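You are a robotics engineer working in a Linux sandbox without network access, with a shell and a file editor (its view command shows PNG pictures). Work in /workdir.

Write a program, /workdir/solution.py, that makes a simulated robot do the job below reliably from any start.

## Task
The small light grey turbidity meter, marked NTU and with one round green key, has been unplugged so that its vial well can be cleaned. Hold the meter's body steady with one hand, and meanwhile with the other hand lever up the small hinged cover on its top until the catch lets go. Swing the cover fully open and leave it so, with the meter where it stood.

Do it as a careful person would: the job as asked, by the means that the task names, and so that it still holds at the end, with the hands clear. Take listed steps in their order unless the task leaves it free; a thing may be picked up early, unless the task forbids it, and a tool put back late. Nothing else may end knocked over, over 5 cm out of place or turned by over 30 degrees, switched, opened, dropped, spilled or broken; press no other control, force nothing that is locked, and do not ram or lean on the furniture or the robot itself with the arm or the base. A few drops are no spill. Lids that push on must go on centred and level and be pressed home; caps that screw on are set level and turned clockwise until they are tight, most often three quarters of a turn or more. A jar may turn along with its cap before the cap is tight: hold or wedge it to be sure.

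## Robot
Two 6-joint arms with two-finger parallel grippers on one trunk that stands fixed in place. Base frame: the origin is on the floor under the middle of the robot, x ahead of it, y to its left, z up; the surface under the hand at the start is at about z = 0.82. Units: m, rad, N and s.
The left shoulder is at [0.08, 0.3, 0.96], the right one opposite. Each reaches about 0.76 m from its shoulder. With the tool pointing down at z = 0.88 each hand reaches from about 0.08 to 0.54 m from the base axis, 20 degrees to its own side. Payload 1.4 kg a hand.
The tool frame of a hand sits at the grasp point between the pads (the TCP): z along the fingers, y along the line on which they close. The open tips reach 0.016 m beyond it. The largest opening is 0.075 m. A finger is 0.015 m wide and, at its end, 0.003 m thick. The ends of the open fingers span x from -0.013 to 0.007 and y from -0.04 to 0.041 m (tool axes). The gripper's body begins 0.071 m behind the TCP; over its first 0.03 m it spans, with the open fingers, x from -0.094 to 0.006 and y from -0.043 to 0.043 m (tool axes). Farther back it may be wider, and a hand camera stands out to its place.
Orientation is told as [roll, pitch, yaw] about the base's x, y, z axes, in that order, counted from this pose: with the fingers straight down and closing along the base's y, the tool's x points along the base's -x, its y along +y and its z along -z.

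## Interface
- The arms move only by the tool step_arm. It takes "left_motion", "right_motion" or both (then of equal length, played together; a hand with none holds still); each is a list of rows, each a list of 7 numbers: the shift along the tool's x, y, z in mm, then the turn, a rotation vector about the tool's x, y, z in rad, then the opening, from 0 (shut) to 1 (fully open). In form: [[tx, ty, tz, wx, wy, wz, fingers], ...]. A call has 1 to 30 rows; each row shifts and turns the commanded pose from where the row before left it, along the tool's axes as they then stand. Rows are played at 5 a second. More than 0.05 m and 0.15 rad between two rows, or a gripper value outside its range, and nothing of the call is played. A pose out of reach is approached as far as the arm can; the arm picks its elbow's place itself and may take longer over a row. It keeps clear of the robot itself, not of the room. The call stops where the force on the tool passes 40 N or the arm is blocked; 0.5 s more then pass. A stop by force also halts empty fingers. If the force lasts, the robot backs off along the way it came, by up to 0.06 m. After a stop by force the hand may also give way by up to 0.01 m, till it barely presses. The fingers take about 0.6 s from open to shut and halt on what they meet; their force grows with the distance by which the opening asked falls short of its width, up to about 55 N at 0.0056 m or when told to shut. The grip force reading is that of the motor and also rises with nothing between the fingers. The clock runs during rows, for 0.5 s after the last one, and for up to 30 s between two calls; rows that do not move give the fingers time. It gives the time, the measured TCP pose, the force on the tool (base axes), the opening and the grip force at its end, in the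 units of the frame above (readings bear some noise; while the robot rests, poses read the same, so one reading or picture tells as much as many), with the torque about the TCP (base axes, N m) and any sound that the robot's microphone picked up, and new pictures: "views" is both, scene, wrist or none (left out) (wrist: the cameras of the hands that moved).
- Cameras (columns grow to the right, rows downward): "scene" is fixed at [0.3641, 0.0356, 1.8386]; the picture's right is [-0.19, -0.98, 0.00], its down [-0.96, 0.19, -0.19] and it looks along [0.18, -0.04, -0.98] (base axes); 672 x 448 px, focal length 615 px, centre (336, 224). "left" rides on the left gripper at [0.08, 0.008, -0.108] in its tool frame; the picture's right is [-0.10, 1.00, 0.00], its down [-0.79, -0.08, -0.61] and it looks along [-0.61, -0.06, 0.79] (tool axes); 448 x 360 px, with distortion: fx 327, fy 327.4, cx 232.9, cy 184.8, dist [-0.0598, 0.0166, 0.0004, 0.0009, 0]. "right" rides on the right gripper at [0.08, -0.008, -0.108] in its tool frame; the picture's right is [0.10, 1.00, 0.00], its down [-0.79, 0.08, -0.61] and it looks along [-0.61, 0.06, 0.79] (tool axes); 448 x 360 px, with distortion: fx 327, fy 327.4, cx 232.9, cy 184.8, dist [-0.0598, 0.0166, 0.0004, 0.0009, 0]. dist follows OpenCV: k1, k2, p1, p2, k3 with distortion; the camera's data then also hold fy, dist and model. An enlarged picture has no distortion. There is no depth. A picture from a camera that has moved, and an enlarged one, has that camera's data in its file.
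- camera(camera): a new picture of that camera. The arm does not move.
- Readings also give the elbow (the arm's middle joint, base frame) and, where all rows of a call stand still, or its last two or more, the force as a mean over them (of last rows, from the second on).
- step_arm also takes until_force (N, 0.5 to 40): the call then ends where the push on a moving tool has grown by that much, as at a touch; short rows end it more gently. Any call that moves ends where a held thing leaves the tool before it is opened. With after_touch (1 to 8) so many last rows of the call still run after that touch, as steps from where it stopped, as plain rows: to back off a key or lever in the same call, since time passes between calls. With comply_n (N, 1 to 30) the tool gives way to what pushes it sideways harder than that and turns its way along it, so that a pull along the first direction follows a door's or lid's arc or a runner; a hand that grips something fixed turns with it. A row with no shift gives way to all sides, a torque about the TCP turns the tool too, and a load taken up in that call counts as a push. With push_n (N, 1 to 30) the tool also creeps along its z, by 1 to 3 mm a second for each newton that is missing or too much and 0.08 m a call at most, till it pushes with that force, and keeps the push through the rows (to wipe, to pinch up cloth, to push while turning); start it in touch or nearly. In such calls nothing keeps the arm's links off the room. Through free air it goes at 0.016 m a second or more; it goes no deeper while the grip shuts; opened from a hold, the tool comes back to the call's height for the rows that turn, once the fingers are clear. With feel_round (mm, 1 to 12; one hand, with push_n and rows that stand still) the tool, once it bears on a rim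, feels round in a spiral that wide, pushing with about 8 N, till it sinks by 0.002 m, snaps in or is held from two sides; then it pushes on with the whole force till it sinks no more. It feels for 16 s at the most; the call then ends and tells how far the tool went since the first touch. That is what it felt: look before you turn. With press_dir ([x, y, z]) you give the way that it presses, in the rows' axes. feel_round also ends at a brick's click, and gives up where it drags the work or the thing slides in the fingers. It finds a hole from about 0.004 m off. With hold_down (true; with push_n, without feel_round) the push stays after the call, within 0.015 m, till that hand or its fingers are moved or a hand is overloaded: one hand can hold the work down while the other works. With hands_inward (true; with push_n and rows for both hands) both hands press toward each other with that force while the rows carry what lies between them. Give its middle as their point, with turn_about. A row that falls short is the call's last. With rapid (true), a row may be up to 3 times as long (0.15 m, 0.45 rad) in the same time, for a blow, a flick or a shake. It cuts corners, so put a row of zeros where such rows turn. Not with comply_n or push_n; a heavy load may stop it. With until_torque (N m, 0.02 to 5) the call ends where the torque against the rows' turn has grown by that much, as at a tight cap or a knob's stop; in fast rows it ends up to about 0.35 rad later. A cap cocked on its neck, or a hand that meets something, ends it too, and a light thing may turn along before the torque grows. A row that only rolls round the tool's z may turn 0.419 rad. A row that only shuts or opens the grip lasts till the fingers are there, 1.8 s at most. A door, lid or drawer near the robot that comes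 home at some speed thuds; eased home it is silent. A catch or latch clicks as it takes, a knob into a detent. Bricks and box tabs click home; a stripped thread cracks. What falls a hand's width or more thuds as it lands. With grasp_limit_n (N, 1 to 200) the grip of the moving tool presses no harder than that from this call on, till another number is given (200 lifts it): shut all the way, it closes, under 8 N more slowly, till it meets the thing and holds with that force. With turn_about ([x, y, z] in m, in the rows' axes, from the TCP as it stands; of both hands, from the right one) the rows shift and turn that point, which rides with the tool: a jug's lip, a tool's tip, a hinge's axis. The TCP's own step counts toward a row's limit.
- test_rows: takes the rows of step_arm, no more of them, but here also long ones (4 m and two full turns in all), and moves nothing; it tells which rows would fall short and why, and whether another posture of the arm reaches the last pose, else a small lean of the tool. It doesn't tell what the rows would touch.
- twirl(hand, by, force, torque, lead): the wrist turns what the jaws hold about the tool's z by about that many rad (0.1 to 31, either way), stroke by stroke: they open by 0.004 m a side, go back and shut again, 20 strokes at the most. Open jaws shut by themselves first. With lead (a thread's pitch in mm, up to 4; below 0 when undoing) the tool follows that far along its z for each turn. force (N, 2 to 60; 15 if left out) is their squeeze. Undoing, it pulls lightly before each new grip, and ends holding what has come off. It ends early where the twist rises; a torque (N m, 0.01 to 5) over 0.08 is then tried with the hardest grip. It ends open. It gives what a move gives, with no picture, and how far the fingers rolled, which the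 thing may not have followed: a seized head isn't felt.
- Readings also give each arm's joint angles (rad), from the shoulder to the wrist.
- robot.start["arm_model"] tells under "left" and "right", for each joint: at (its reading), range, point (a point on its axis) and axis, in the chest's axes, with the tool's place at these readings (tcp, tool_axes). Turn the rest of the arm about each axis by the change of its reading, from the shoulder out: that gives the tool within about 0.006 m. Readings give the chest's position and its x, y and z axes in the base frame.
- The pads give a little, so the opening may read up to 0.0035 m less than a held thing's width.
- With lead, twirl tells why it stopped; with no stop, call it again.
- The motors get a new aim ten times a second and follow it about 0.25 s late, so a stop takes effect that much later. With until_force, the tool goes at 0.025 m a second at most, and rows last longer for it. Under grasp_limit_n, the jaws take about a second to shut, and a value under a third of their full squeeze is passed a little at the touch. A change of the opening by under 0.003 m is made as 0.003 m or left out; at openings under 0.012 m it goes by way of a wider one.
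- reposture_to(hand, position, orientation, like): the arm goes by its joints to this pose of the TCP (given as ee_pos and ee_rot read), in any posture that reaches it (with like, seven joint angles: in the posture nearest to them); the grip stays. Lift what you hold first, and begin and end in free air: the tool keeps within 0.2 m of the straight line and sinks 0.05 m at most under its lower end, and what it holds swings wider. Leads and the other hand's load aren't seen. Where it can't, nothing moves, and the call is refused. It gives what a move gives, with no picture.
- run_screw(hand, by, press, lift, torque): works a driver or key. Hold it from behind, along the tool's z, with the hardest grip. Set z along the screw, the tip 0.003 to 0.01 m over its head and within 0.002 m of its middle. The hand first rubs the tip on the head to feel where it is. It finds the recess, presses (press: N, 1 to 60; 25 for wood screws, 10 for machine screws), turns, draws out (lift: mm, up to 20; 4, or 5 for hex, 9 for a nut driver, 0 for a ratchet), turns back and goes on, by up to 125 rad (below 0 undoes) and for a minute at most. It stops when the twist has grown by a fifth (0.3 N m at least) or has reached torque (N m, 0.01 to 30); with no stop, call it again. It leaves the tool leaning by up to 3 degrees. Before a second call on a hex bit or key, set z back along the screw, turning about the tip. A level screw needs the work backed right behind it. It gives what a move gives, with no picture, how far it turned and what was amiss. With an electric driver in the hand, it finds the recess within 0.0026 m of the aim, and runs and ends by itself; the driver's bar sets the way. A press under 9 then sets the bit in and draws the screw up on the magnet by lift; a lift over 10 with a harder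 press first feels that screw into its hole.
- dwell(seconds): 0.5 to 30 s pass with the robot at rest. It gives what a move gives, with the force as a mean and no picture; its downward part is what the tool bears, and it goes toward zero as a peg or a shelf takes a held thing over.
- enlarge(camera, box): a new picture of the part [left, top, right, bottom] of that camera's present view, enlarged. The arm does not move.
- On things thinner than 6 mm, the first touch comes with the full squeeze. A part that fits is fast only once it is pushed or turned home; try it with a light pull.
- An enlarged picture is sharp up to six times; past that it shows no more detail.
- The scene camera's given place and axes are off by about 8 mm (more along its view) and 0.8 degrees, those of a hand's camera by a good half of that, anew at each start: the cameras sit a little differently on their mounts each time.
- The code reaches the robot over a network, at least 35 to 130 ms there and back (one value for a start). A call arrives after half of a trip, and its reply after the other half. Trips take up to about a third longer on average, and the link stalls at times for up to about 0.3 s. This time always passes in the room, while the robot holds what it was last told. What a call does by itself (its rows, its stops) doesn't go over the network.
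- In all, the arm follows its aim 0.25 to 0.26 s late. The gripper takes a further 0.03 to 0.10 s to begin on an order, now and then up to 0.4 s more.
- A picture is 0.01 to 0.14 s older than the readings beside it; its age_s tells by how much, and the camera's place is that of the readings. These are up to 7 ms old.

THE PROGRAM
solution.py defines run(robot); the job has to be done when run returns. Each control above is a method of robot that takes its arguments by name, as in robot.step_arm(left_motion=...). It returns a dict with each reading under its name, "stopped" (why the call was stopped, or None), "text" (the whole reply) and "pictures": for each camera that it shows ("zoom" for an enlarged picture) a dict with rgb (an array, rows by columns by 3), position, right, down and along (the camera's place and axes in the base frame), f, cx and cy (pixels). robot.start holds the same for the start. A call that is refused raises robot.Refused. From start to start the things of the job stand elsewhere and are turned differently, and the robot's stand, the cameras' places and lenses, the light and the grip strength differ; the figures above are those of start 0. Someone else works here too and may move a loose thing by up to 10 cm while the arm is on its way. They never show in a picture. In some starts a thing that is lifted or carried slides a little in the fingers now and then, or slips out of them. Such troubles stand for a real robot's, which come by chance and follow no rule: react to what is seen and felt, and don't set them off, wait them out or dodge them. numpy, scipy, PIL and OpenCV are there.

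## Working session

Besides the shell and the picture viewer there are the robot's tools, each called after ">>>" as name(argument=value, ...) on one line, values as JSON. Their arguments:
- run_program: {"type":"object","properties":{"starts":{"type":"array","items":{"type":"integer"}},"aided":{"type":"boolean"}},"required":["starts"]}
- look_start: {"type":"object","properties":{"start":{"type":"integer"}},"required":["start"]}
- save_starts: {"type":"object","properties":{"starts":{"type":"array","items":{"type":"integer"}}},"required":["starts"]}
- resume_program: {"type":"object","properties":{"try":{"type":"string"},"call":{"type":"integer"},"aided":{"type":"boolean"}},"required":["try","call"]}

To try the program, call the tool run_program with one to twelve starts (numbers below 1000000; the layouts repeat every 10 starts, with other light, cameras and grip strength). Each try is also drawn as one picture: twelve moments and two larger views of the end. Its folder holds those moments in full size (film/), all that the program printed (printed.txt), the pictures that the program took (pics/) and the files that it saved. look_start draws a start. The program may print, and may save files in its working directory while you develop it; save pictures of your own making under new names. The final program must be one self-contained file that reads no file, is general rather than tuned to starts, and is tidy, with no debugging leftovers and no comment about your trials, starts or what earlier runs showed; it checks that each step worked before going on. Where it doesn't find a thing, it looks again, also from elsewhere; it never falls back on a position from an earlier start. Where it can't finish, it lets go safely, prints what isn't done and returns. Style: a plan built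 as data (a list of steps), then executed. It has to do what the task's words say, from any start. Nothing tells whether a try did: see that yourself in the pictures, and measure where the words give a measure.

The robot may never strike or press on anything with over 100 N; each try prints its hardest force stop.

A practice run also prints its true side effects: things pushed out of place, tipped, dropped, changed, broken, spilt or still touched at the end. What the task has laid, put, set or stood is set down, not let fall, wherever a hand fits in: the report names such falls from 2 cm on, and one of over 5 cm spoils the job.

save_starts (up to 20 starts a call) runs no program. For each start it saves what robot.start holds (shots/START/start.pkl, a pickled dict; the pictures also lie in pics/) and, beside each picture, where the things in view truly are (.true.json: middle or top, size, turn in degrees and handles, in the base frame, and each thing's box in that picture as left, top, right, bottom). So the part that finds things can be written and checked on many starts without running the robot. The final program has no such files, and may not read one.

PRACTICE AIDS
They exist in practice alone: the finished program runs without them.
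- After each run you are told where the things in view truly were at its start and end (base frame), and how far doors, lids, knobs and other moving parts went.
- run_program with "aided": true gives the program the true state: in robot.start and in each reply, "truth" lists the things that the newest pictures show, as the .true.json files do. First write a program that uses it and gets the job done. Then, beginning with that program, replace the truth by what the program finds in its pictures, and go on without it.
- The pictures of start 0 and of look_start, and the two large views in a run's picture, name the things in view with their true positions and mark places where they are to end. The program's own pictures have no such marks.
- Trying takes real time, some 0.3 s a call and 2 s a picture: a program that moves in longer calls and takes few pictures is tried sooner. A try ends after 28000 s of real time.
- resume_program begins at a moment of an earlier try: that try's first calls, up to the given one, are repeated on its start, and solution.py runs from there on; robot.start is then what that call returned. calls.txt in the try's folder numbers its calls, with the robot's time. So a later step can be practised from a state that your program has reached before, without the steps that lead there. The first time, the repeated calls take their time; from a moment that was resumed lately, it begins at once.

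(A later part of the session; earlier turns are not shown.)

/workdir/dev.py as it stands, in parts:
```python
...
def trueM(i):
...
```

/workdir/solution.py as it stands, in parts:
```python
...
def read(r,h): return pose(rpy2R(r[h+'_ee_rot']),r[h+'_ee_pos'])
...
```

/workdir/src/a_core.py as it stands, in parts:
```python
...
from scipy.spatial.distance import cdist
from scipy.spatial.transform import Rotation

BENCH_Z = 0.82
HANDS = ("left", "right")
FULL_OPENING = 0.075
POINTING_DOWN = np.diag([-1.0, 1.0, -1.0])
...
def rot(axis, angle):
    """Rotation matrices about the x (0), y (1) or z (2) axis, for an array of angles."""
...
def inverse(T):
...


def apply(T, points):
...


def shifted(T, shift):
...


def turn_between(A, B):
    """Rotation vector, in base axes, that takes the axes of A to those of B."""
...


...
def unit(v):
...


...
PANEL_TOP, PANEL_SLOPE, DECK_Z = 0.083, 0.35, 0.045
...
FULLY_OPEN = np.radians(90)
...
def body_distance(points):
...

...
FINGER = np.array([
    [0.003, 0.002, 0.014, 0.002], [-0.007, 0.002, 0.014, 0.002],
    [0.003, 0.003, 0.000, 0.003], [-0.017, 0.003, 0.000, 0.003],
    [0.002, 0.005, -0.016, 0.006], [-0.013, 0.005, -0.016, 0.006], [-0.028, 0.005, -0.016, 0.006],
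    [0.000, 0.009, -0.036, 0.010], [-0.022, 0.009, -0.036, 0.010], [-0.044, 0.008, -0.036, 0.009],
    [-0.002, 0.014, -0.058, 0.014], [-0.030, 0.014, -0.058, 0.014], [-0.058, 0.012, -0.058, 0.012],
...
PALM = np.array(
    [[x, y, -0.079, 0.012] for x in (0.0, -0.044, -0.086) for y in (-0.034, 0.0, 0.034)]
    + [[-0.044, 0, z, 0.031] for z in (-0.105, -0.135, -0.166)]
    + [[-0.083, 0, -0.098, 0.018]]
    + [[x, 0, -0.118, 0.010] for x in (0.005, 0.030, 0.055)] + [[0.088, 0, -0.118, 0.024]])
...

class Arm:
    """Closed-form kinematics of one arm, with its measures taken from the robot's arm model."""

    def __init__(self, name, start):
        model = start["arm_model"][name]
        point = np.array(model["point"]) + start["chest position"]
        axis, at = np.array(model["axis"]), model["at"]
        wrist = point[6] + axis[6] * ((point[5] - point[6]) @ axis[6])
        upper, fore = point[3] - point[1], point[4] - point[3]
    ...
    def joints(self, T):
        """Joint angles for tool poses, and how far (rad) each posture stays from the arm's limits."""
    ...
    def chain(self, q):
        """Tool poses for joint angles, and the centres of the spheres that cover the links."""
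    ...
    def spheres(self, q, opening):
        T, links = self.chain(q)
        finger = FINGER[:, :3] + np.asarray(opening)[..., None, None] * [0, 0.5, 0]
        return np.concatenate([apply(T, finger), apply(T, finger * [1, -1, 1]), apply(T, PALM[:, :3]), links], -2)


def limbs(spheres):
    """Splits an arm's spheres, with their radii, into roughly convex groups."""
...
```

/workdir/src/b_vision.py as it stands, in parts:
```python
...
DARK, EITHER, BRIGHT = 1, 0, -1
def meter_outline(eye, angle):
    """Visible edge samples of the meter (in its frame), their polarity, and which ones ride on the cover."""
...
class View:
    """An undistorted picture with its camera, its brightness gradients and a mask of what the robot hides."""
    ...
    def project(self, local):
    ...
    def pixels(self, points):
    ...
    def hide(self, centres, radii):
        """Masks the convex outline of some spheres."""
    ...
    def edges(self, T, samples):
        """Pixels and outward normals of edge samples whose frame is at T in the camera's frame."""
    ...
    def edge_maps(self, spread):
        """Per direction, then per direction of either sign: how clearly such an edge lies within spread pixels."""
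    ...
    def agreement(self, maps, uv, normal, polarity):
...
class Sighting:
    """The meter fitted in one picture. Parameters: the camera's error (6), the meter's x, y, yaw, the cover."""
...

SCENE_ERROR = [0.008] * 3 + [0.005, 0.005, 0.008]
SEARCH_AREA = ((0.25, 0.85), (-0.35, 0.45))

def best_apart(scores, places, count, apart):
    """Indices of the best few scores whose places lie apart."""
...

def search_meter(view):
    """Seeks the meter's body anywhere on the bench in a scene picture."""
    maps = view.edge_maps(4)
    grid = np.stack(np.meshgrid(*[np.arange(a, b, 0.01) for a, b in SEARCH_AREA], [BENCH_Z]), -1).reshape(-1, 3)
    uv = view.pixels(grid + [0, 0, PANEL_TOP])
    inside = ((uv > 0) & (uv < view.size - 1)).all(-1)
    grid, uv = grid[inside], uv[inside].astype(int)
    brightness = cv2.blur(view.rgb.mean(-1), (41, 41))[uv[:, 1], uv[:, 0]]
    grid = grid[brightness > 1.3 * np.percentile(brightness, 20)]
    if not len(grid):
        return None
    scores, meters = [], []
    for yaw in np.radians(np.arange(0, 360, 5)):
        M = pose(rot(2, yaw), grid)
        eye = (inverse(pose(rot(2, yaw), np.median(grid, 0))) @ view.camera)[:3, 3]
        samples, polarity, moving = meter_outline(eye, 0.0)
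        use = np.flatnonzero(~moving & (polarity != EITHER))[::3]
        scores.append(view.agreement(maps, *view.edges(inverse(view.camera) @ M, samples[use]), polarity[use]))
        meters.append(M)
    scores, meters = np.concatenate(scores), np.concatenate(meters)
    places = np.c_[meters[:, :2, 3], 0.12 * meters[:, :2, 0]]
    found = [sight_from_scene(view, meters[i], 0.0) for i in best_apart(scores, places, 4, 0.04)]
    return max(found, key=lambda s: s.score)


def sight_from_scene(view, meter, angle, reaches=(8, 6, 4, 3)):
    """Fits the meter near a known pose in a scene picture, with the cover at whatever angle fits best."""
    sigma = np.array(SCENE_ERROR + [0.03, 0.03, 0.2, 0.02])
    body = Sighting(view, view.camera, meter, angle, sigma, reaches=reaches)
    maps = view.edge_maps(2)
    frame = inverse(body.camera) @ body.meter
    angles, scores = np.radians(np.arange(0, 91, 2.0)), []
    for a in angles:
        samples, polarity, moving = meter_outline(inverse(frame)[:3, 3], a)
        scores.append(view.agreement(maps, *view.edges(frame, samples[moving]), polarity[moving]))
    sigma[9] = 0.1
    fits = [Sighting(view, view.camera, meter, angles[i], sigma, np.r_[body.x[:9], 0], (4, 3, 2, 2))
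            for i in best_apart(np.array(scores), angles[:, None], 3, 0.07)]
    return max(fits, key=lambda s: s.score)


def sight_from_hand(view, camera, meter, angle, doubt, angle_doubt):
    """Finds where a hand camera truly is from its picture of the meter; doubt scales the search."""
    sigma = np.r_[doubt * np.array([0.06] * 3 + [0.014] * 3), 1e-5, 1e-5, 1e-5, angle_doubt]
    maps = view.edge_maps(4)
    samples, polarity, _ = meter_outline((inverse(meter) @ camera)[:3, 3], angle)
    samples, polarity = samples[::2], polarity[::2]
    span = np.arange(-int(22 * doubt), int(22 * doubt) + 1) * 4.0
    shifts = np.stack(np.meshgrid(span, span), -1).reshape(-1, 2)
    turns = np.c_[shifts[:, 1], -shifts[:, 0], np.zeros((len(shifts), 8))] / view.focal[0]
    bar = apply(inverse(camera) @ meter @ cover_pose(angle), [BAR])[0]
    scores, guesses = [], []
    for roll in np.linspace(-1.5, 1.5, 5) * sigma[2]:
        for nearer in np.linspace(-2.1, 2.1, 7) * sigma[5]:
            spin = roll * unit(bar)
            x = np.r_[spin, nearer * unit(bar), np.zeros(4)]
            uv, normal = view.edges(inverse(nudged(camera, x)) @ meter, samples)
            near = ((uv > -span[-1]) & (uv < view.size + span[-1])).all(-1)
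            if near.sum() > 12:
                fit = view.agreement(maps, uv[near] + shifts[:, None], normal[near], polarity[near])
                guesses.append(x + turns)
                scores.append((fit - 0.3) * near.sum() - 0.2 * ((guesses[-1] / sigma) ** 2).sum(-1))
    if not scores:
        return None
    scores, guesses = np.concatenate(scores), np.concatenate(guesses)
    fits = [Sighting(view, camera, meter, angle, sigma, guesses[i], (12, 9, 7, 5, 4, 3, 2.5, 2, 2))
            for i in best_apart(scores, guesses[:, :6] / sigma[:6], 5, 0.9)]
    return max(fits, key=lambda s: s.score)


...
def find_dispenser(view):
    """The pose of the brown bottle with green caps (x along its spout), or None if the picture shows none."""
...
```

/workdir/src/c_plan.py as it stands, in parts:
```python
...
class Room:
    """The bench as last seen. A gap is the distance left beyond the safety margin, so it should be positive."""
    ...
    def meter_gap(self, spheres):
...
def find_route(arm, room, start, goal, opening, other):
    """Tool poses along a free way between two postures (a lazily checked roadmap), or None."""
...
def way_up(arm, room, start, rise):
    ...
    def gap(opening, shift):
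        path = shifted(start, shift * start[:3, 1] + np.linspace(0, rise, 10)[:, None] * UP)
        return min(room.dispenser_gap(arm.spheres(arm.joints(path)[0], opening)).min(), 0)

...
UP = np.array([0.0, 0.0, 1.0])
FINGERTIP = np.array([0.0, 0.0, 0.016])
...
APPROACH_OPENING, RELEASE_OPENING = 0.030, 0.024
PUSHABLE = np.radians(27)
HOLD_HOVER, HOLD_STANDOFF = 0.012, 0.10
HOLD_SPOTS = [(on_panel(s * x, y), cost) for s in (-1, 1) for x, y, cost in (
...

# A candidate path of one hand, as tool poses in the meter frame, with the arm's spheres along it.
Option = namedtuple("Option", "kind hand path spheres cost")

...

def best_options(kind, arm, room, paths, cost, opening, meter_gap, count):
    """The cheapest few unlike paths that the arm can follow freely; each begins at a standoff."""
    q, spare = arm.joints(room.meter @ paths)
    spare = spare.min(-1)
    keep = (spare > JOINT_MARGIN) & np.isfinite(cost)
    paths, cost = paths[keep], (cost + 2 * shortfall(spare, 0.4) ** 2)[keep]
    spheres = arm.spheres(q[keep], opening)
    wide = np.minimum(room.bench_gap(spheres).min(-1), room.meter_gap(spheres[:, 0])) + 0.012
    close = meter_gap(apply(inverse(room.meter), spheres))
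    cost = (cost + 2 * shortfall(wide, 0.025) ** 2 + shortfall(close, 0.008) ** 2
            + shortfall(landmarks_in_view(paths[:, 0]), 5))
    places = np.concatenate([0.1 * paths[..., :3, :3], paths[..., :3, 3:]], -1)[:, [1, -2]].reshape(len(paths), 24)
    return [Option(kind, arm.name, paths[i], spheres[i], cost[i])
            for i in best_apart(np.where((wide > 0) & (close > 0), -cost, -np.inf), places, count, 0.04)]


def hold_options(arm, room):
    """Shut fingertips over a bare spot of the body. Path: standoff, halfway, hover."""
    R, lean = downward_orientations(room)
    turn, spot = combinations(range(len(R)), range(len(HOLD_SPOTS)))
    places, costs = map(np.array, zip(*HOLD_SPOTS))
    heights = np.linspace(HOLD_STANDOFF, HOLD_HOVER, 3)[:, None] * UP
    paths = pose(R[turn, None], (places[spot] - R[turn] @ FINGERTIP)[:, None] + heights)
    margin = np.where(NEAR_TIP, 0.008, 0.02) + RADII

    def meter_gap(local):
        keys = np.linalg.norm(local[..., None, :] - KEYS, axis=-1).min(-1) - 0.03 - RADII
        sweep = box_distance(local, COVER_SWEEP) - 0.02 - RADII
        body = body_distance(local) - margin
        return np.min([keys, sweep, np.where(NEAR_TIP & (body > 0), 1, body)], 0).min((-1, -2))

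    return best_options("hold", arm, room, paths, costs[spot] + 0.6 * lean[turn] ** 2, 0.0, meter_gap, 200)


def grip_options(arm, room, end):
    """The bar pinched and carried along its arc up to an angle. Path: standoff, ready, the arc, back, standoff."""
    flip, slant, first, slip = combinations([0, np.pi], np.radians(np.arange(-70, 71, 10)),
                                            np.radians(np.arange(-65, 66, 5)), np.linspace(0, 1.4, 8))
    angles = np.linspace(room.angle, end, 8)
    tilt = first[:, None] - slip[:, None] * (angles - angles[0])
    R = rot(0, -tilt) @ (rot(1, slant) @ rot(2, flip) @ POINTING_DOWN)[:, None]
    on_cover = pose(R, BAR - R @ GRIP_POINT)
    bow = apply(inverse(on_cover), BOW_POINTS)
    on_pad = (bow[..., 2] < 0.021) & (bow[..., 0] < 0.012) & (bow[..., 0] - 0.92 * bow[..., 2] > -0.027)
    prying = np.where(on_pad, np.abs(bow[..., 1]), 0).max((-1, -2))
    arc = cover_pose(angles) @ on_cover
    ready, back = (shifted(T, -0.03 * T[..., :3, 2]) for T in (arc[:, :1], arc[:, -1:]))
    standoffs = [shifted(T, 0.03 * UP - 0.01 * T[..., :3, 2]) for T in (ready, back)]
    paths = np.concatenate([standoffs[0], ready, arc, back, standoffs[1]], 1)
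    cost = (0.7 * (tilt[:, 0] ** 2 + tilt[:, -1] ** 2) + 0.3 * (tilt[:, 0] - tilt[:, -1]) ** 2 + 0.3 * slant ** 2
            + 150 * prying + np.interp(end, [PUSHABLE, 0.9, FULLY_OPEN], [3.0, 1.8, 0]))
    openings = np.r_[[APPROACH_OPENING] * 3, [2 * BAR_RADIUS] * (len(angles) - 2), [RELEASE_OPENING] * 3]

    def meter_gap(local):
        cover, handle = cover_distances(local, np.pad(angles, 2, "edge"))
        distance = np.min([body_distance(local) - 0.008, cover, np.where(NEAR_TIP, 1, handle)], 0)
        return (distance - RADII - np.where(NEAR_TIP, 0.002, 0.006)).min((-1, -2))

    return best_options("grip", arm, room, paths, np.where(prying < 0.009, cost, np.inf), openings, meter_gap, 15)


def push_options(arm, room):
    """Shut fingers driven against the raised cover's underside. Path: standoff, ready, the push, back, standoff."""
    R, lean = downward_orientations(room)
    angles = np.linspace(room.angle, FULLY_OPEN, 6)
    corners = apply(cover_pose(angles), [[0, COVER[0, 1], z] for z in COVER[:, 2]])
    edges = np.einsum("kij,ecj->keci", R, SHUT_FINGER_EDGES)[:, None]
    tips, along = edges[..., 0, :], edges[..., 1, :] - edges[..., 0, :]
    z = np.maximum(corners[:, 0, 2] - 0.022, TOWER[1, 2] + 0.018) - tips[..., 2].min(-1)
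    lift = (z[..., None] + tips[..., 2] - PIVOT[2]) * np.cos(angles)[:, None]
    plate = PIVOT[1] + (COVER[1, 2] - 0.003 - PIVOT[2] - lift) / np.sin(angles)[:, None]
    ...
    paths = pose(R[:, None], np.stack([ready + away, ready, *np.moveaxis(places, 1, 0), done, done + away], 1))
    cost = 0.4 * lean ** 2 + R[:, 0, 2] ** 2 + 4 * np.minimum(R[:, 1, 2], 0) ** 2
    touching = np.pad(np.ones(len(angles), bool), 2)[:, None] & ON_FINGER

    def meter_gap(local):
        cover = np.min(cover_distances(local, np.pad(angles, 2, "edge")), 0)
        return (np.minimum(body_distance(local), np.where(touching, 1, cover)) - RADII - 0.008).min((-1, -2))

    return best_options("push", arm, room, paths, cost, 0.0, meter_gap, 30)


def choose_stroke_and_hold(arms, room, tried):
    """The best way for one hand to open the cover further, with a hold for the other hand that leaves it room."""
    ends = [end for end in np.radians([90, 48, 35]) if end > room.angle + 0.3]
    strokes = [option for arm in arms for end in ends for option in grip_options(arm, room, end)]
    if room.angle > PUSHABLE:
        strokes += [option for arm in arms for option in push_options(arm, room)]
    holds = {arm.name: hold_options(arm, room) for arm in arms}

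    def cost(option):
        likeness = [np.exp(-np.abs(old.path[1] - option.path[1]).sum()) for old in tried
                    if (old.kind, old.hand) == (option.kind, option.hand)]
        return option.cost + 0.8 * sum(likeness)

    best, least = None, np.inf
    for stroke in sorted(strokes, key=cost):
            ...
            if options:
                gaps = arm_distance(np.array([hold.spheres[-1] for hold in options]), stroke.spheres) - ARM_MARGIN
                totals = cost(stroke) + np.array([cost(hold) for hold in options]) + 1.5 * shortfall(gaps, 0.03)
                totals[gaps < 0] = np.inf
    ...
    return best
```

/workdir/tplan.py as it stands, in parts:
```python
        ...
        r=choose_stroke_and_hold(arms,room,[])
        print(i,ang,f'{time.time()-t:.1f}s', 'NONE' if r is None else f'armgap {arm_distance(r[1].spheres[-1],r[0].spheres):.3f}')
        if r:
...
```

```bash
cd /workdir && python3 - <<'E'
s=open('/workdir/src/a_core.py').read()
s=s.replace('from scipy.spatial.transform import Rotation\n','from scipy.spatial.transform import Rotation, Slerp\n')
s=s.replace('''        finger = FINGER[:, :3] + np.asarray(opening)[..., None, None] * [0, 0.5, 0]
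        return np.concatenate([apply(T, finger), apply(T, finger * [1, -1, 1]), apply(T, PALM[:, :3]), links], -2)''','''        return np.concatenate([gripper_spheres(T, opening), links], -2)''')
s=s.replace('''class Arm:''','''def gripper_spheres(T, opening):
    finger = FINGER[:, :3] + np.asarray(opening)[..., None, None] * [0, 0.5, 0]
    return np.concatenate([apply(T, finger), apply(T, finger * [1, -1, 1]), apply(T, PALM[:, :3])], -2)


class Arm:''')
open('/workdir/src/a_core.py','w').write(s)

s=open('/workdir/src/b_vision.py').read()
a=s.index('def search_meter');b=s.index('def sight_from_scene')
s=s[:a]+'''def search_meter(view, area, angle):
    """Seeks the meter's body in a scene picture, at any heading, over an area (x range, y range) of the bench."""
    maps = view.edge_maps(4)
    grid = np.stack(np.meshgrid(*[np.arange(a, b, 0.01) for a, b in area], [BENCH_Z]), -1).reshape(-1, 3)
    uv = view.pixels(grid + [0, 0, PANEL_TOP])
    inside = ((uv > 0) & (uv < view.size - 1)).all(-1)
    grid, uv = grid[inside], uv[inside].astype(int)
    brightness = cv2.blur(view.rgb.mean(-1), (41, 41))[uv[:, 1], uv[:, 0]]
    grid = grid[brightness >= np.percentile(brightness, 40)] if len(grid) else grid
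    if not len(grid):
        return None
    scores, meters = [], []
    for yaw in np.radians(np.arange(0, 360, 5)):
        M = pose(rot(2, yaw), grid)
        middle = inverse(view.camera) @ pose(rot(2, yaw), np.median(grid, 0))
        samples, polarity, moving = meter_outline(inverse(middle)[:3, 3], 0.0)
        use = np.flatnonzero(~moving & (polarity != EITHER))[::3]
        uv = view.project(apply(inverse(view.camera) @ M, samples[use, :3]))
        scores.append(view.agreement(maps, uv, view.edges(middle, samples[use])[1], polarity[use]))
        meters.append(M)
    scores, meters = np.concatenate(scores), np.concatenate(meters)
    places = np.c_[meters[:, :2, 3], 0.12 * meters[:, :2, 0]]
    found = [Sighting(view, view.camera, meters[i], angle, SCENE_DOUBT) for i in best_apart(scores, places, 6, 0.04)]
    return max(found, key=lambda s: s.score)


def sight_cover(view, body):
    """Refits a scene sighting in this picture, with the cover at whatever angle fits best."""
    body = Sighting(view, body.camera, body.meter, body.angle, SCENE_DOUBT, reaches=(6, 4, 3))
    maps = view.edge_maps(3)
    frame = inverse(body.camera) @ body.meter
    angles, scores = np.radians(np.arange(0, 91, 1.5)), []
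    for a in angles:
        samples, polarity, moving = meter_outline(inverse(frame)[:3, 3], a)
        scores.append(view.agreement(maps, *view.edges(frame, samples[moving]), polarity[moving]))
    fits = [Sighting(view, body.camera, body.meter, angles[i], np.r_[SCENE_DOUBT[:9], 0.1], reaches=(5, 4, 3, 2, 2))
            for i in best_apart(np.array(scores), angles[:, None], 4, 0.07)]
    return max(fits, key=lambda s: s.score)


'''+s[s.index('def sight_from_hand'):]
s=s.replace('''SCENE_ERROR = [0.008] * 3 + [0.005, 0.005, 0.008]
''','''SCENE_DOUBT = np.array([0.008] * 3 + [0.005, 0.005, 0.008] + [0.03, 0.03, 0.2, 0.02])
''')
open('/workdir/src/b_vision.py','w').write(s)

s=open('/workdir/src/c_plan.py').read()
s=s.replace('''# A candidate path of one hand, as tool poses in the meter frame, with the arm's spheres along it.
Option = namedtuple("Option", "kind hand path spheres cost")''','''# A candidate path of one hand, as tool poses in the meter frame: standoff, ready, the poses at work, back,
# standoff. With it go the arm's spheres along it, and the cover's angle at its end.
Option = namedtuple("Option", "kind hand path spheres end cost")''')
s=s.replace('def best_options(kind, arm, room, paths, cost, opening, meter_gap, count):','def best_options(kind, arm, room, paths, end, cost, opening, meter_gap, count):')
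s=s.replace('''freely; each begins at a standoff."""''','''freely."""''')
s=s.replace('Option(kind, arm.name, paths[i], spheres[i], cost[i])','Option(kind, arm.name, paths[i], spheres[i], end, cost[i])')
s=s.replace('''body. Path: standoff, halfway, hover."""''','''body."""''').replace(''' Path: standoff, ready, the arc, back, standoff."""''','"""').replace(''' Path: standoff, ready, the push, back, standoff."""''','"""')
s=s.replace('heights = np.linspace(HOLD_STANDOFF, HOLD_HOVER, 3)[:, None] * UP','heights = np.array([0.1, 0.045, HOVER, 0.045, 0.1])[:, None] * UP')
s=s.replace('HOLD_HOVER, HOLD_STANDOFF = 0.012, 0.10','HOVER = 0.012')
s=s.replace('''    return best_options("hold", arm, room, paths, costs[spot] + 0.6 * lean[turn] ** 2, 0.0, meter_gap, 200)''','''    cost = costs[spot] + 0.6 * lean[turn] ** 2
    return best_options("hold", arm, room, paths, room.angle, cost, 0.0, meter_gap, 200)''')
s=s.replace('''    return best_options("grip", arm, room, paths, np.where(prying < 0.009, cost, np.inf), openings, meter_gap, 15)''','''    cost[prying > 0.009] = np.inf
    return best_options("grip", arm, room, paths, end, cost, openings, meter_gap, 15)''')
s=s.replace('best_options("push", arm, room, paths, cost,','best_options("push", arm, room, paths, FULLY_OPEN, cost,')
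s=s.replace('hold.spheres[-1] for hold','hold.spheres[2] for hold')
open('/workdir/src/c_plan.py','w').write(s)
s=open('/workdir/tplan.py').read()
s=s.replace('r[1].spheres[-1]','r[1].spheres[2]')
open('/workdir/tplan.py','w').write(s)
E
cat > src/d_run.py <<'E'


# ---------------------------------------------------------------- the robot

BRISK, GENTLE = 0.02, 0.005  # metres a row
HOLD_FORCE, PINCH_FORCE, BUMP_FORCE = 12.0, 20.0, 22.0
OPEN_ENOUGH = np.radians(87)
ROUNDS = 8


class Setback(Exception):
    """A step did not go as planned."""


def rows_along(path, opening, pace):
    """step_arm rows that lead evenly through some tool poses."""
    turns, places = Rotation.from_matrix(path[:, :3, :3]), path[:, :3, 3]
    effort = np.maximum(np.linalg.norm(np.diff(places, axis=0), axis=1) / pace,
                        (turns[:-1].inv() * turns[1:]).magnitude() / min(0.1, 12 * pace))
    marks = np.r_[0, np.cumsum(effort + 1e-6)]
    times = np.linspace(0, marks[-1], int(marks[-1]) + 2)
    turns = Slerp(marks, turns)(times)
    places = np.stack([np.interp(times, marks, column) for column in places.T], -1)
    return np.c_[1000 * turns[:-1].inv().apply(np.diff(places, axis=0)), (turns[:-1].inv() * turns[1:]).as_rotvec(),
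                 np.full(len(times) - 1, opening / FULL_OPENING)].tolist()


class Link:
    """Calls the robot and keeps its newest readings."""

    def __init__(self, robot):
        self.robot, self.readings = robot, dict(robot.start)

    def call(self, control, **arguments):
        try:
            reply = getattr(self.robot, control)(**arguments)
        except self.robot.Refused as refusal:
            raise Setback(f"{control} was refused: {refusal}")
        self.readings.update(reply)
        return reply

    def view(self, camera):
        return View(self.call("camera", camera=camera)["pictures"][camera])


class Hand:
    """One arm with its gripper and camera. Its poses are the motors' readings, corrected by what its camera saw."""

    def __init__(self, name, link):
        self.name, self.link, self.arm = name, link, Arm(name, link.readings)
        self.opening = FULL_OPENING
        self.mount = inverse(self.read_pose()) @ View(link.readings["pictures"][name]).camera
        heading = np.arctan2(self.reading("ee_pos")[1] - self.arm.base[1], 0.3)
        self.rest_posture = np.array([self.arm.side * heading, -0.7, 2.4, 0.45, np.pi / 2, 0.0])
        self.task = None
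        self.forget_sighting()

    def forget_sighting(self):
        self.turn_error, self.place_error, self.doubt = np.eye(3), np.zeros(3), 1.0

    def reading(self, what):
        return np.array(self.link.readings[f"{self.name}_{what}"])

    def read_pose(self):
        return pose(Rotation.from_euler("xyz", self.reading("ee_rot")).as_matrix() @ POINTING_DOWN,
                    self.reading("ee_pos"))

    def pose(self):
        T = self.read_pose()
        return pose(self.turn_error @ T[:3, :3], T[:3, 3] + self.place_error)

    def correct(self, true_pose):
        T = self.read_pose()
        self.turn_error, self.place_error = true_pose[:3, :3] @ T[:3, :3].T, true_pose[:3, 3] - T[:3, 3]
        self.doubt = 0.4

    def spheres(self):
        links = self.arm.chain(np.delete(self.reading("joint angles"), 2))[1]
        return np.r_[gripper_spheres(self.pose(), self.reading("width")), links]

    def still(self, count):
        return [[0, 0, 0, 0, 0, 0, self.opening / FULL_OPENING]] * count

    def play(self, rows, **options):
        for first in range(0, len(rows), 30):
            reply = self.link.call("step_arm", **{f"{self.name}_motion": rows[first:first + 30]}, **options)
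            if reply["stopped"]:
                raise Setback(f"the {self.name} hand was stopped: {reply['stopped']}")

    def move(self, poses, pace, start=None, **options):
        """Moves the hand's aim as from start (by default, where the hand is) through some poses."""
        path = np.concatenate([[self.pose() if start is None else start], np.reshape(poses, (-1, 4, 4))])
        path = pose(self.turn_error.T @ path[:, :3, :3], path[:, :3, 3])
        self.play(rows_along(path, self.opening, pace) + self.still(1), **options)

    def shift(self, shifts, pace):
        self.move(shifted(self.pose(), shifts), pace)

    def settle(self, target, within):
        """Makes up for the joints' sag and friction."""
        for _ in range(4):
            T = self.pose()
            if np.linalg.norm(T[:3, 3] - target[:3, 3]) < within and np.linalg.norm(turn_between(T, target)) < 0.04:
                return
            self.move(target, GENTLE)
        if np.linalg.norm(self.pose()[:3, 3] - target[:3, 3]) > within + 0.005:
            raise Setback(f"the {self.name} hand does not get to its place")

    def set_fingers(self, opening):
        if opening != self.opening:
            self.opening = opening
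            self.play(self.still(5), grasp_limit_n=PINCH_FORCE)


# ---------------------------------------------------------------- the steps

class Job:
    """The steps that plans are made of. Each raises a Setback if it did not work."""

    def __init__(self, robot):
        self.link = Link(robot)
        self.hands = {name: Hand(name, self.link) for name in HANDS}
        self.room = Room(*(self.hands[name].reading("ee_pos")[1] for name in ("right", "left")))

    def execute(self, steps):
        for step, *arguments in steps:
            step(self, *arguments)

    def other(self, hand):
        return next(other for other in self.hands.values() if other is not hand)

    def hide_arms(self, view, margin):
        for hand in self.hands.values():
            for centres, radii in limbs(hand.spheres()):
                view.hide(centres, radii + margin)
        return view

    def hand_view(self, hand):
        """A picture from the hand's camera, with the fingers and the other arm masked."""
        view = self.link.view(hand.name)
        view.camera = hand.pose() @ hand.mount
        for centres, radii in limbs(hand.spheres())[:2] + limbs(self.other(hand).spheres()):
            view.hide(centres, radii + 0.002)
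        return view

    def look_for_dispenser(self, view):
        dispenser = find_dispenser(view)
        if dispenser is not None:
            self.room.dispenser = dispenser

    def look_around(self):
        self.look_for_dispenser(self.hide_arms(self.link.view("scene"), 0.0))

    def rise(self, hand):
        """Lifts a hand from its first place between the glassware."""
        start = hand.pose()
        rise = max(BENCH_Z + 0.21 - start[2, 3], 0)
        opening, sideways = way_up(hand.arm, self.room, start, rise)
        hand.set_fingers(opening)
        aside = sideways * start[:3, 1]
        hand.shift([0.6 * aside, aside + 0.015 * UP], GENTLE)
        hand.move(shifted(start, aside + rise * UP), BRISK)

    def travel(self, hand, posture):
        route = find_route(hand.arm, self.room, hand.arm.joints(hand.pose())[0], posture,
                           hand.opening, self.other(hand).spheres())
        if route is None:
            raise Setback(f"the {hand.name} hand has no free way")
        hand.move(route, BRISK)

    def rest(self, hand):
        if np.linalg.norm(hand.pose()[:3, 3] - hand.arm.chain(hand.rest_posture)[0][:3, 3]) > 0.03:
            self.travel(hand, hand.rest_posture)
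        hand.forget_sighting()

    def calibrate_camera(self, hand):
        hand.set_fingers(FULL_OPENING)
        mount, quality = calibrate_mount(self.link.view(hand.name), hand.mount, hand.reading("width"))
        if quality > 0.35:
            hand.mount = mount

    def survey(self):
        """Finds the meter, the dispenser and the cover's angle with the scene camera."""
        view = self.hide_arms(self.link.view("scene"), 0.005)
        self.look_for_dispenser(view)
        body = search_meter(view, SEARCH_AREA, self.room.angle)
        if body is None or body.support < 0.45:
            raise Setback("the meter is not found")
        middle = view.project(apply(inverse(body.camera) @ body.meter, [[0, 0.04, 0.09]]))[0]
        half = view.size / 4
        corner = np.clip(middle - half, 0, view.size - 2 * half)
        box = [int(v) for v in (*corner, *(corner + 2 * half))]
        zoom = View(self.link.call("enlarge", camera="scene", box=box)["pictures"]["zoom"])
        cover = sight_cover(self.hide_arms(zoom, 0.005), body)
        self.room.meter = body.meter
        self.room.angle = min(cover.angle, FULLY_OPEN) if cover.angle > 0.07 else 0.0

    def confirm_meter(self):
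        """Notices if the meter has been moved since the survey."""
        view, meter = self.hide_arms(self.link.view("scene"), 0.005), self.room.meter
        there = Sighting(view, view.camera, meter, self.room.angle, SCENE_DOUBT)
        found = search_meter(view, meter[:2, 3:] + [-0.13, 0.13], self.room.angle)
        if found is None or found.score < there.score:
            found = there
        moved = np.abs(found.meter - meter)[:2] / [0.08, 0.08, 1, 0.015]
        if found.support > 0.55 and len(found.matched) > 100 and moved.max() > 1:
            self.room.meter = found.meter
            raise Setback("the meter has been moved")

    def come_over(self, hand, option, opening):
        """Brings a hand to the standoff of its task."""
        hand.set_fingers(opening)
        hand.task = option
        self.travel(hand, hand.arm.joints(self.room.meter @ option.path[0])[0])

    def sight(self, hand):
        """Corrects a hand's pose by its camera's picture of the meter."""
        room = self.room
        for attempt in range(2):
            if attempt:
                hand.doubt = 1.0
                if room.meter_gap(hand.spheres()) > -0.015:
                    hand.shift(0.02 * UP - 0.01 * hand.pose()[:3, 2], GENTLE)
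            view = self.hand_view(hand)
            seen = sight_from_hand(view, view.camera, room.meter, room.angle, hand.doubt, 0.05 if room.angle else 0.005)
            if seen is not None and seen.support > 0.45 and len(seen.matched) > 40:
                hand.correct(seen.camera @ inverse(hand.mount))
                return
        raise Setback(f"the {hand.name} camera does not find the meter")

    def approach(self, hand, target, within):
        target = self.room.meter @ target
        hand.move(target, GENTLE, until_force=BUMP_FORCE)
        hand.settle(target, within)

    def hold_down(self, hand):
        """Presses the fingertips on the body and leaves them pressing."""
        for _ in range(2):
            hand.play(hand.still(15), push_n=HOLD_FORCE, hold_down=True, press_dir=(-hand.read_pose()[2, :3]).tolist())
            if self.is_holding(hand):
                return
        raise Setback(f"the {hand.name} hand does not bear on the meter")

    def is_holding(self, hand):
        tip = apply(inverse(self.room.meter) @ hand.pose(), [FINGERTIP])
        return abs(body_distance(tip)[0]) < 0.015 and hand.reading("force")[2] > 0.4 * HOLD_FORCE

    def check_hold(self, hand):
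        if not self.is_holding(hand):
            self.hold_down(hand)

    def pinch(self, hand):
        hand.set_fingers(0.0)
        hand.play(hand.still(2))
        self.check_pinch(hand)

    def check_pinch(self, hand):
        if not 0.004 < hand.reading("width") < 0.022:
            raise Setback("the handle is not between the fingers")

    def swing(self, hand, option):
        """Carries the cover along its arc, then makes up for the arm's lag: to the stop, if that is the aim."""
        work = self.room.meter @ option.path[2:-2]
        onward = unit(work[-1, :3, 3] - work[-2, :3, 3])
        goal = 0.014 if option.end >= FULLY_OPEN else -0.002
        first_angle = self.room.angle

        def ahead():
            return (hand.pose()[:3, 3] - work[-1, :3, 3]) @ onward

        try:
            hand.move(work, GENTLE, start=work[0] if option.kind == "grip" else None)
            lead, stalls = 0.0, 0
            while ahead() < goal and stalls < 2 and lead < 0.04:
                before = ahead()
                hand.shift(0.005 * onward, GENTLE)
                lead += 0.005
                stalls = stalls + 1 if ahead() - before < 0.002 else 0
            hand.shift(-max(lead - ahead() - 0.003, 0) * onward, GENTLE)
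        finally:
            nearest = np.linalg.norm(work[:, :3, 3] - hand.pose()[:3, 3], axis=1).argmin()
            self.room.angle = np.linspace(first_angle, option.end, len(work))[nearest]

    def withdraw(self, hand):
        """Lets go and backs away from the meter, from any point of the hand's task."""
        task, hand.task = hand.task, None
        if task is None or self.room.meter_gap(hand.spheres()) > -0.01:
            return
        if task.kind == "grip":
            hand.set_fingers(max(hand.opening, RELEASE_OPENING))
        last, back, standoff = task.path[-3:]
        first_leg = hand.pose()[:3, :3] @ (inverse(last) @ back)[:3, 3]
        second_leg = self.room.meter[:3, :3] @ (standoff - back)[:3, 3]
        hand.shift([first_leg, first_leg + second_leg], 2 * GENTLE)


# ---------------------------------------------------------------- the plans

def preparation(hands):
    steps = [(Job.look_around,)]
    for hand in hands:
        steps += [(Job.rise, hand), (Job.rest, hand), (Job.calibrate_camera, hand)]
    return steps


def opening_plan(holder, hold, mover, stroke):
    steps = [
        (Job.come_over, holder, hold, 0.0),
        (Job.confirm_meter,),
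        (Job.sight, holder),
        (Job.approach, holder, hold.path[1], 0.008),
        (Job.confirm_meter,),
        (Job.sight, holder),
        (Job.approach, holder, hold.path[2], 0.004),
        (Job.hold_down, holder),
        (Job.come_over, mover, stroke, APPROACH_OPENING if stroke.kind == "grip" else 0.0),
        (Job.sight, mover),
        (Job.approach, mover, stroke.path[1], 0.003),
        (Job.sight, mover),
    ]
    if stroke.kind == "grip":
        return steps + [
            (Job.approach, mover, stroke.path[1], 0.003),
            (Job.approach, mover, stroke.path[2], 0.002),
            (Job.sight, mover),
            (Job.approach, mover, stroke.path[2], 0.002),
            (Job.check_hold, holder),
            (Job.pinch, mover),
            (Job.swing, mover, stroke),
            (Job.check_pinch, mover),
        ]
    return steps + [
        (Job.check_hold, holder),
        (Job.swing, mover, stroke),
    ]


def clearing_plan(hands):
    """The hand that moved the cover leaves first, the holding hand last."""
    order = sorted(hands, key=lambda hand: hand.task is not None and hand.task.kind == "hold")
    return [(step, hand) for hand in order for step in (Job.withdraw, Job.rest)]


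def attempt(job, steps):
    """Executes a plan and tells whether all of it worked."""
    try:
        job.execute(steps)
        return True
    except Setback as setback:
        print(f"Setback: {setback}.")
        return False


def run(robot):
    job = Job(robot)
    hands, tried = list(job.hands.values()), []
    attempt(job, preparation(hands))
    for rounds_left in range(ROUNDS, -1, -1):
        if not attempt(job, clearing_plan(hands) + [(Job.survey,)]):
            continue
        if job.room.angle >= OPEN_ENOUGH:
            print("The cover is fully open and the hands are clear.")
            return
        choice = choose_stroke_and_hold([hand.arm for hand in hands], job.room, tried) if rounds_left else None
        if choice is None:
            break
        stroke, hold = choice
        tried += choice
        attempt(job, opening_plan(job.hands[hold.hand], hold, job.hands[stroke.hand], stroke))
    print(f"Not done: the cover was last seen open by {np.degrees(job.room.angle):.0f} of 90 degrees.")
E
cat > src/z_debug.py <<'E'


# ======== dev only
import pickle as _pk, time as _tm
np.set_printoptions(precision=3, suppress=True, linewidth=220)
_LOG = []
_truth = {}
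_call0 = Link.call
def _call(self, control, **a):
    r = _call0(self, control, **a)
    _LOG.append((control, {k: v for k, v in a.items()}, {k: v for k, v in r.items() if k != 'pictures'}))
    for x in r.get('truth') or []: _truth[x['name']] = x
    ex = [l for l in r['text'].split('\n') if l.strip() and not l.startswith(('left_', 'right_', 'chest', 'time'))]
    if control == 'step_arm' and ex: print('      #', len(_LOG), ' | '.join(ex)[:300])
    return r
Link.call = _call
def _ang(M): return np.degrees(np.arctan2(M[1, 0], M[0, 0]))
def _exec(self, steps):
    for step, *args in steps:
        t = _tm.process_time(); note = ''
        try:
            step(self, *args)
        finally:
            h = args[0] if args else None
            n = step.__name__
            if n in ('survey', 'confirm_meter') and self.room.meter is not None:
                note = f'meter {self.room.meter[:2,3]} {_ang(self.room.meter):.1f} angle {np.degrees(self.room.angle):.1f} disp {None if self.room.dispenser is None else (self.room.dispenser[:2,3], round(_ang(self.room.dispenser)))}'
                if _truth: note += f" TRUE {_truth.get('turbidity meter', {}).get('centre')} lid {_truth.get('turbidity meter lid', {}).get('now')}"
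            elif n == 'approach':
                note = f'miss {((h.pose() - self.room.meter @ args[1])[:3,3] * 1000).round(1)}'
            elif n == 'sight':
                note = f'perr {(h.place_error * 1000).round(1)} rerr {np.degrees(Rotation.from_matrix(h.turn_error).as_rotvec()).round(1)}'
            elif n in ('hold_down', 'check_hold'):
                note = f"tip {apply(inverse(self.room.meter) @ h.pose(), [FINGERTIP])[0]} d {body_distance(apply(inverse(self.room.meter) @ h.pose(), [FINGERTIP]))} F {h.reading('force')}"
            elif n in ('pinch', 'check_pinch', 'swing'):
                note = f"w {h.reading('width')} F {h.reading('force')} holdF {self.other(h).reading('force')} angle {np.degrees(self.room.angle):.0f}"
            elif n == 'come_over':
                note = f"{args[1].kind} end {np.degrees(args[1].end):.0f} cost {args[1].cost:.2f} q {h.reading('joint angles')}"
            print(f"{len(_LOG):3d} t{self.link.readings['time_s']:.0f} cpu{_tm.process_time() - t:.1f} {n} {h.name if h else ''} {note}")
Job.execute = _exec
_SIGHTS = []
_sfh = sight_from_hand
def sight_from_hand(view, camera, meter, angle, doubt, ad):
    s = _sfh(view, camera, meter, angle, doubt, ad)
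    _SIGHTS.append(dict(call=len(_LOG), camera=camera, meter=meter, angle=angle, doubt=doubt, ad=ad, hidden=view.hidden, fit=None if s is None else (s.camera, s.angle)))
    if s is not None: print(f'      sight #{len(_LOG)} n {len(s.matched)} sup {s.support:.2f} x {(s.x[:6] * 1000).round(0)} angle {np.degrees(s.angle):.1f}')
    return s
_cm = calibrate_mount
def calibrate_mount(view, mount, opening):
    m, q = _cm(view, mount, opening); print(f'      mount #{len(_LOG)} q {q:.2f} d {((m - mount)[:3,3] * 1000).round(1)}'); return m, q
_sm = search_meter
def search_meter(view, area, angle):
    s = _sm(view, area, angle)
    if s is not None: print(f'      search #{len(_LOG)} n {len(s.matched)} sup {s.support:.2f} at {s.meter[:2,3]} {_ang(s.meter):.1f}')
    return s
_sc = sight_cover
def sight_cover(view, body):
    s = _sc(view, body); print(f'      cover #{len(_LOG)} n {len(s.matched)} sup {s.support:.2f} cover sup {s.matched[s.on_cover].mean():.2f} angle {np.degrees(s.angle):.1f}'); return s
_wu = way_up
def way_up(*a):
    r = _wu(*a); print('      way_up', r); return r
_run0 = run
def run(robot):
    import io, contextlib, traceback
    buf = io.StringIO()
    try:
        with contextlib.redirect_stdout(buf):
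            try: _run0(robot)
            except Exception: print(traceback.format_exc())
    finally:
        open('debug.txt', 'w').write(buf.getvalue())
        _pk.dump((_LOG, _SIGHTS), open('log.pkl', 'wb'))
        L = buf.getvalue().split('\n')
        print('\n'.join(l[:150] for l in L if l.startswith(('Setback', 'Not done', 'The cover', 'Trace', '  File')) or 'Error' in l))
E
cat > build.sh <<'E'
#!/bin/sh
# ./build.sh [dev]
cd /workdir; cat src/a_head.py src/a_core.py src/b_vision.py src/c_plan.py src/d_run.py > solution.py
[ "$1" = dev ] && cat src/z_debug.py >> solution.py
python3 -c "import ast;ast.parse(open('solution.py').read())"; wc -l solution.py
E
cat > src/a_head.py <<'E'
"""Opens the turbidity meter's cover with one hand while the other hand holds the meter's body down.

The meter is found by fitting its outline to the scene picture, and each hand is then corrected by the same fit in
its own camera's picture. The work goes in rounds: look, choose a hold and a stroke that both arms can reach, build
the list of steps, execute it, clear the hands. A stroke pinches the cover's handle and carries it along its arc;
where the arm cannot follow all the way, the next round pushes the raised cover on to its stop.
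"""
E
chmod +x build.sh; ./build.sh dev
cat > /tmp/t.py <<'E'
from tplan import *
for i in range(20):
    s=start(i);v=View(s['pictures']['scene']);t=time.time();b=search_meter(v,SEARCH_AREA,0.);M=trueM(i)
    d=find_dispenser(v);room=Room(s['right_ee_pos'][1],s['left_ee_pos'][1]);room.dispenser=d
    class L: readings=s
    w=[way_up(Hand(h,L).arm,room,Hand(h,L).pose(),.145) for h in HANDS]
    print(i,f'{time.time()-t:.1f}s sup {b.support:.2f} n {len(b.matched)}',((b.meter-M)[:2,3]*1000).round(),round(yaw(b.meter)-yaw(M),1),np.round(w,3).tolist())
E
python3 /tmp/t.py
```

```text
1329 solution.py
0 3.9s sup 0.83 n 673 [ 1. -7.] -0.5 [[0.075, 0.0], [0.0, -0.04]]
1 3.0s sup 0.85 n 630 [ 4. -5.] -0.7 [[0.075, 0.0], [0.0, -0.04]]
2 2.4s sup 0.84 n 674 [5. 2.] -0.4 [[0.075, 0.0], [0.075, 0.0]]
3 3.2s sup 0.81 n 713 [-1. -1.] 0.3 [[0.075, 0.0], [0.0, -0.02]]
4 3.1s sup 0.76 n 726 [  2. -14.] -0.7 [[0.075, 0.0], [0.0, -0.04]]
5 2.8s sup 0.86 n 647 [ 4. 16.] -0.1 [[0.075, 0.0], [0.0, -0.005]]
6 2.9s sup 0.87 n 670 [ 6. -2.] -0.1 [[0.075, 0.0], [0.0, -0.04]]
7 2.9s sup 0.83 n 727 [ 5. -4.] -0.4 [[0.075, 0.0], [0.0, -0.04]]
8 2.6s sup 0.86 n 702 [-8. -1.] 0.5 [[0.075, 0.0], [0.0, -0.015]]
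9 3.4s sup 0.86 n 649 [-5. -6.] -1.2 [[0.075, 0.0], [0.0, -0.005]]
10 3.2s sup 0.84 n 670 [ -1. -10.] -0.4 [[0.075, 0.0], [0.0, -0.04]]
11 3.2s sup 0.86 n 662 [4. 9.] -0.4 [[0.075, 0.0], [0.0, -0.04]]
12 2.9s sup 0.84 n 668 [ 1. 16.] -0.0 [[0.075, 0.0], [0.075, 0.0]]
13 2.7s sup 0.81 n 673 [-7.  2.] 0.3 [[0.075, 0.0], [0.0, -0.025]]
14 3.0s sup 0.77 n 685 [-0. -2.] -0.6 [[0.075, 0.0], [0.0, -0.025]]
15 2.5s sup 0.87 n 631 [10.  1.] 1.2 [[0.075, 0.0], [0.0, -0.015]]
16 2.5s sup 0.89 n 582 [-3.  7.] 0.3 [[0.075, 0.0], [0.0, -0.04]]
17 2.6s sup 0.81 n 726 [ 2. -6.] -0.1 [[0.075, 0.0], [0.0, -0.04]]
18 2.7s sup 0.80 n 726 [ 9. 14.] 0.6 [[0.075, 0.0], [0.0, -0.005]]
19 2.5s sup 0.83 n 648 [-13.   3.] -0.5 [[0.075, 0.0], [0.0, 0.0]]
```

```bash
cd /workdir && sed -i 's/return min(room.dispenser_gap(arm.spheres(arm.joints(path)\[0\], opening)).min(), 0)/return min(room.dispenser_gap(arm.spheres(arm.joints(path)[0], opening)).min(), -0.006)/' src/c_plan.py && grep -n "0.006)" src/c_plan.py | head; ./build.sh dev
```

```text
8:    ((SPOUT_LENGTH, 0, SPOUT_TOP), (SPOUT_LENGTH, 0, SPOUT_TIP), 0.006)]
114:        return min(room.dispenser_gap(arm.spheres(arm.joints(path)[0], opening)).min(), -0.006)
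220:        return (distance - RADII - np.where(NEAR_TIP, 0.002, 0.006)).min((-1, -2))
1329 solution.py
```

>>> run_program(starts=[3], aided=true)

```text
start 3: the program ran to its end; ended at 112 s after 47 calls; force stops 0; side effects: none; picture: runs/008_start3/film.png
truly, at the start (base frame, m): turbidity meter middle [0.503, 0.051, 0.862], turned 23.0 degrees; turbidity meter lid middle [0.481, 0.103, 0.933], turned to -0.0 degrees (shut 0.0, open 90.0); cuvette middle [0.33, 0.297, 0.849], turned -113.0 degrees; cuvette middle [0.33, 0.323, 0.849], turned -84.0 degrees; cuvette middle [0.33, 0.27, 0.849], turned -113.0 degrees; cuvette rack middle [0.33, 0.27, 0.831], turned -90.0 degrees; extraction flask middle [0.31, -0.31, 0.873], turned -90.0 degrees; cuvette middle [0.33, 0.244, 0.849], turned -89.0 degrees; turbidity meter plug middle [0.5, 0.228, 0.85], turned 17.0 degrees; bottle-top dispenser middle [0.536, -0.21, 0.97], turned -90.0 degrees; turbidity meter cord middle [0.522, 0.146, 0.851]; spectrophotometer wavelength dial middle [0.518, 0.475, 0.953], turned to 0.0 degrees (shut 0.0, open 270.0); centrifuge cupboard left drawer middle [0.441, -0.35, 0.67], slid to 0.0 (shut 0.0, open 0.39); bottle-top dispenser volume dial middle [0.57, -0.248, 1.063], turned to 90.0 degrees (shut 0.0, open 180.0); spectrophotometer power key middle [0.597, 0.45, 0.97], slid to -0.0 (shut 0.0, open 0.002); photometry cupboard left drawer middle [0.441, 0.45, 0.67], slid to 0.0 (shut 0.0, open 0.39)
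truly, at the end (base frame, m): turbidity meter middle [0.503, 0.051, 0.862], turned 23.0 degrees; turbidity meter lid middle [0.455, 0.162, 0.949], turned to 90.0 degrees (shut 0.0, open 90.0); cuvette middle [0.33, 0.297, 0.849], turned -113.0 degrees; cuvette middle [0.33, 0.323, 0.849], turned -84.0 degrees; extraction flask middle [0.31, -0.31, 0.873], turned -90.0 degrees; cuvette middle [0.33, 0.27, 0.849], turned -113.0 degrees; cuvette middle [0.33, 0.244, 0.849], turned -89.0 degrees; cuvette rack middle [0.33, 0.27, 0.831], turned -90.0 degrees; bottle-top dispenser volume dial middle [0.57, -0.248, 1.063], turned to 90.0 degrees (shut 0.0, open 180.0); turbidity meter plug middle [0.5, 0.228, 0.85], turned 17.0 degrees; spectrophotometer wavelength dial middle [0.518, 0.475, 0.953], turned to 0.0 degrees (shut 0.0, open 270.0); bottle-top dispenser middle [0.536, -0.21, 0.97], turned -90.0 degrees; bottle-top dispenser plunger middle [0.57, -0.21, 1.165], slid to -0.0 (shut 0.0, open 0.035); turbidity meter cord middle [0.522, 0.146, 0.851]; spectrophotometer power key middle [0.597, 0.45, 0.97], slid to -0.0 (shut 0.0, open 0.002); spectrophotometer read key middle [0.522, 0.56, 0.944], slid to -0.0 (shut 0.0, open 0.002)
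truly, parts that move: turbidity meter lid turns from 0 (shut) to 90 (open) degrees: -0 at the start, -0 to 90 on the way, 90 at the end; spectrophotometer wavelength dial turns from 0 (shut) to 270 (open) degrees: 0 at the start, 0 to 0 on the way, 0 at the end; centrifuge cupboard left drawer slides from 0 (shut) to 390 (open) mm: 0 at the start, 0 to 0 on the way, 0 at the end; bottle-top dispenser volume dial turns from 0 (shut) to 180 (open) degrees: 90 at the start, 90 to 90 on the way, 90 at the end; spectrophotometer power key slides from 0 (shut) to 2 (open) mm: -0 at the start, -0 to -0 on the way, -0 at the end; photometry cupboard left drawer slides from 0 (shut) to 390 (open) mm: 0 at the start, 0 to 0 on the way, 0 at the end; turbidity meter power key slides from 0 (shut) to 2 (open) mm: -0 at the start, -0 to -0 on the way, -0 at the end; bottle-top dispenser plunger slides from 0 (shut) to 35 (open) mm: -0 at the start, -0 to -0 on the way, -0 at the end
The cover is fully open and the hands are clear.
```

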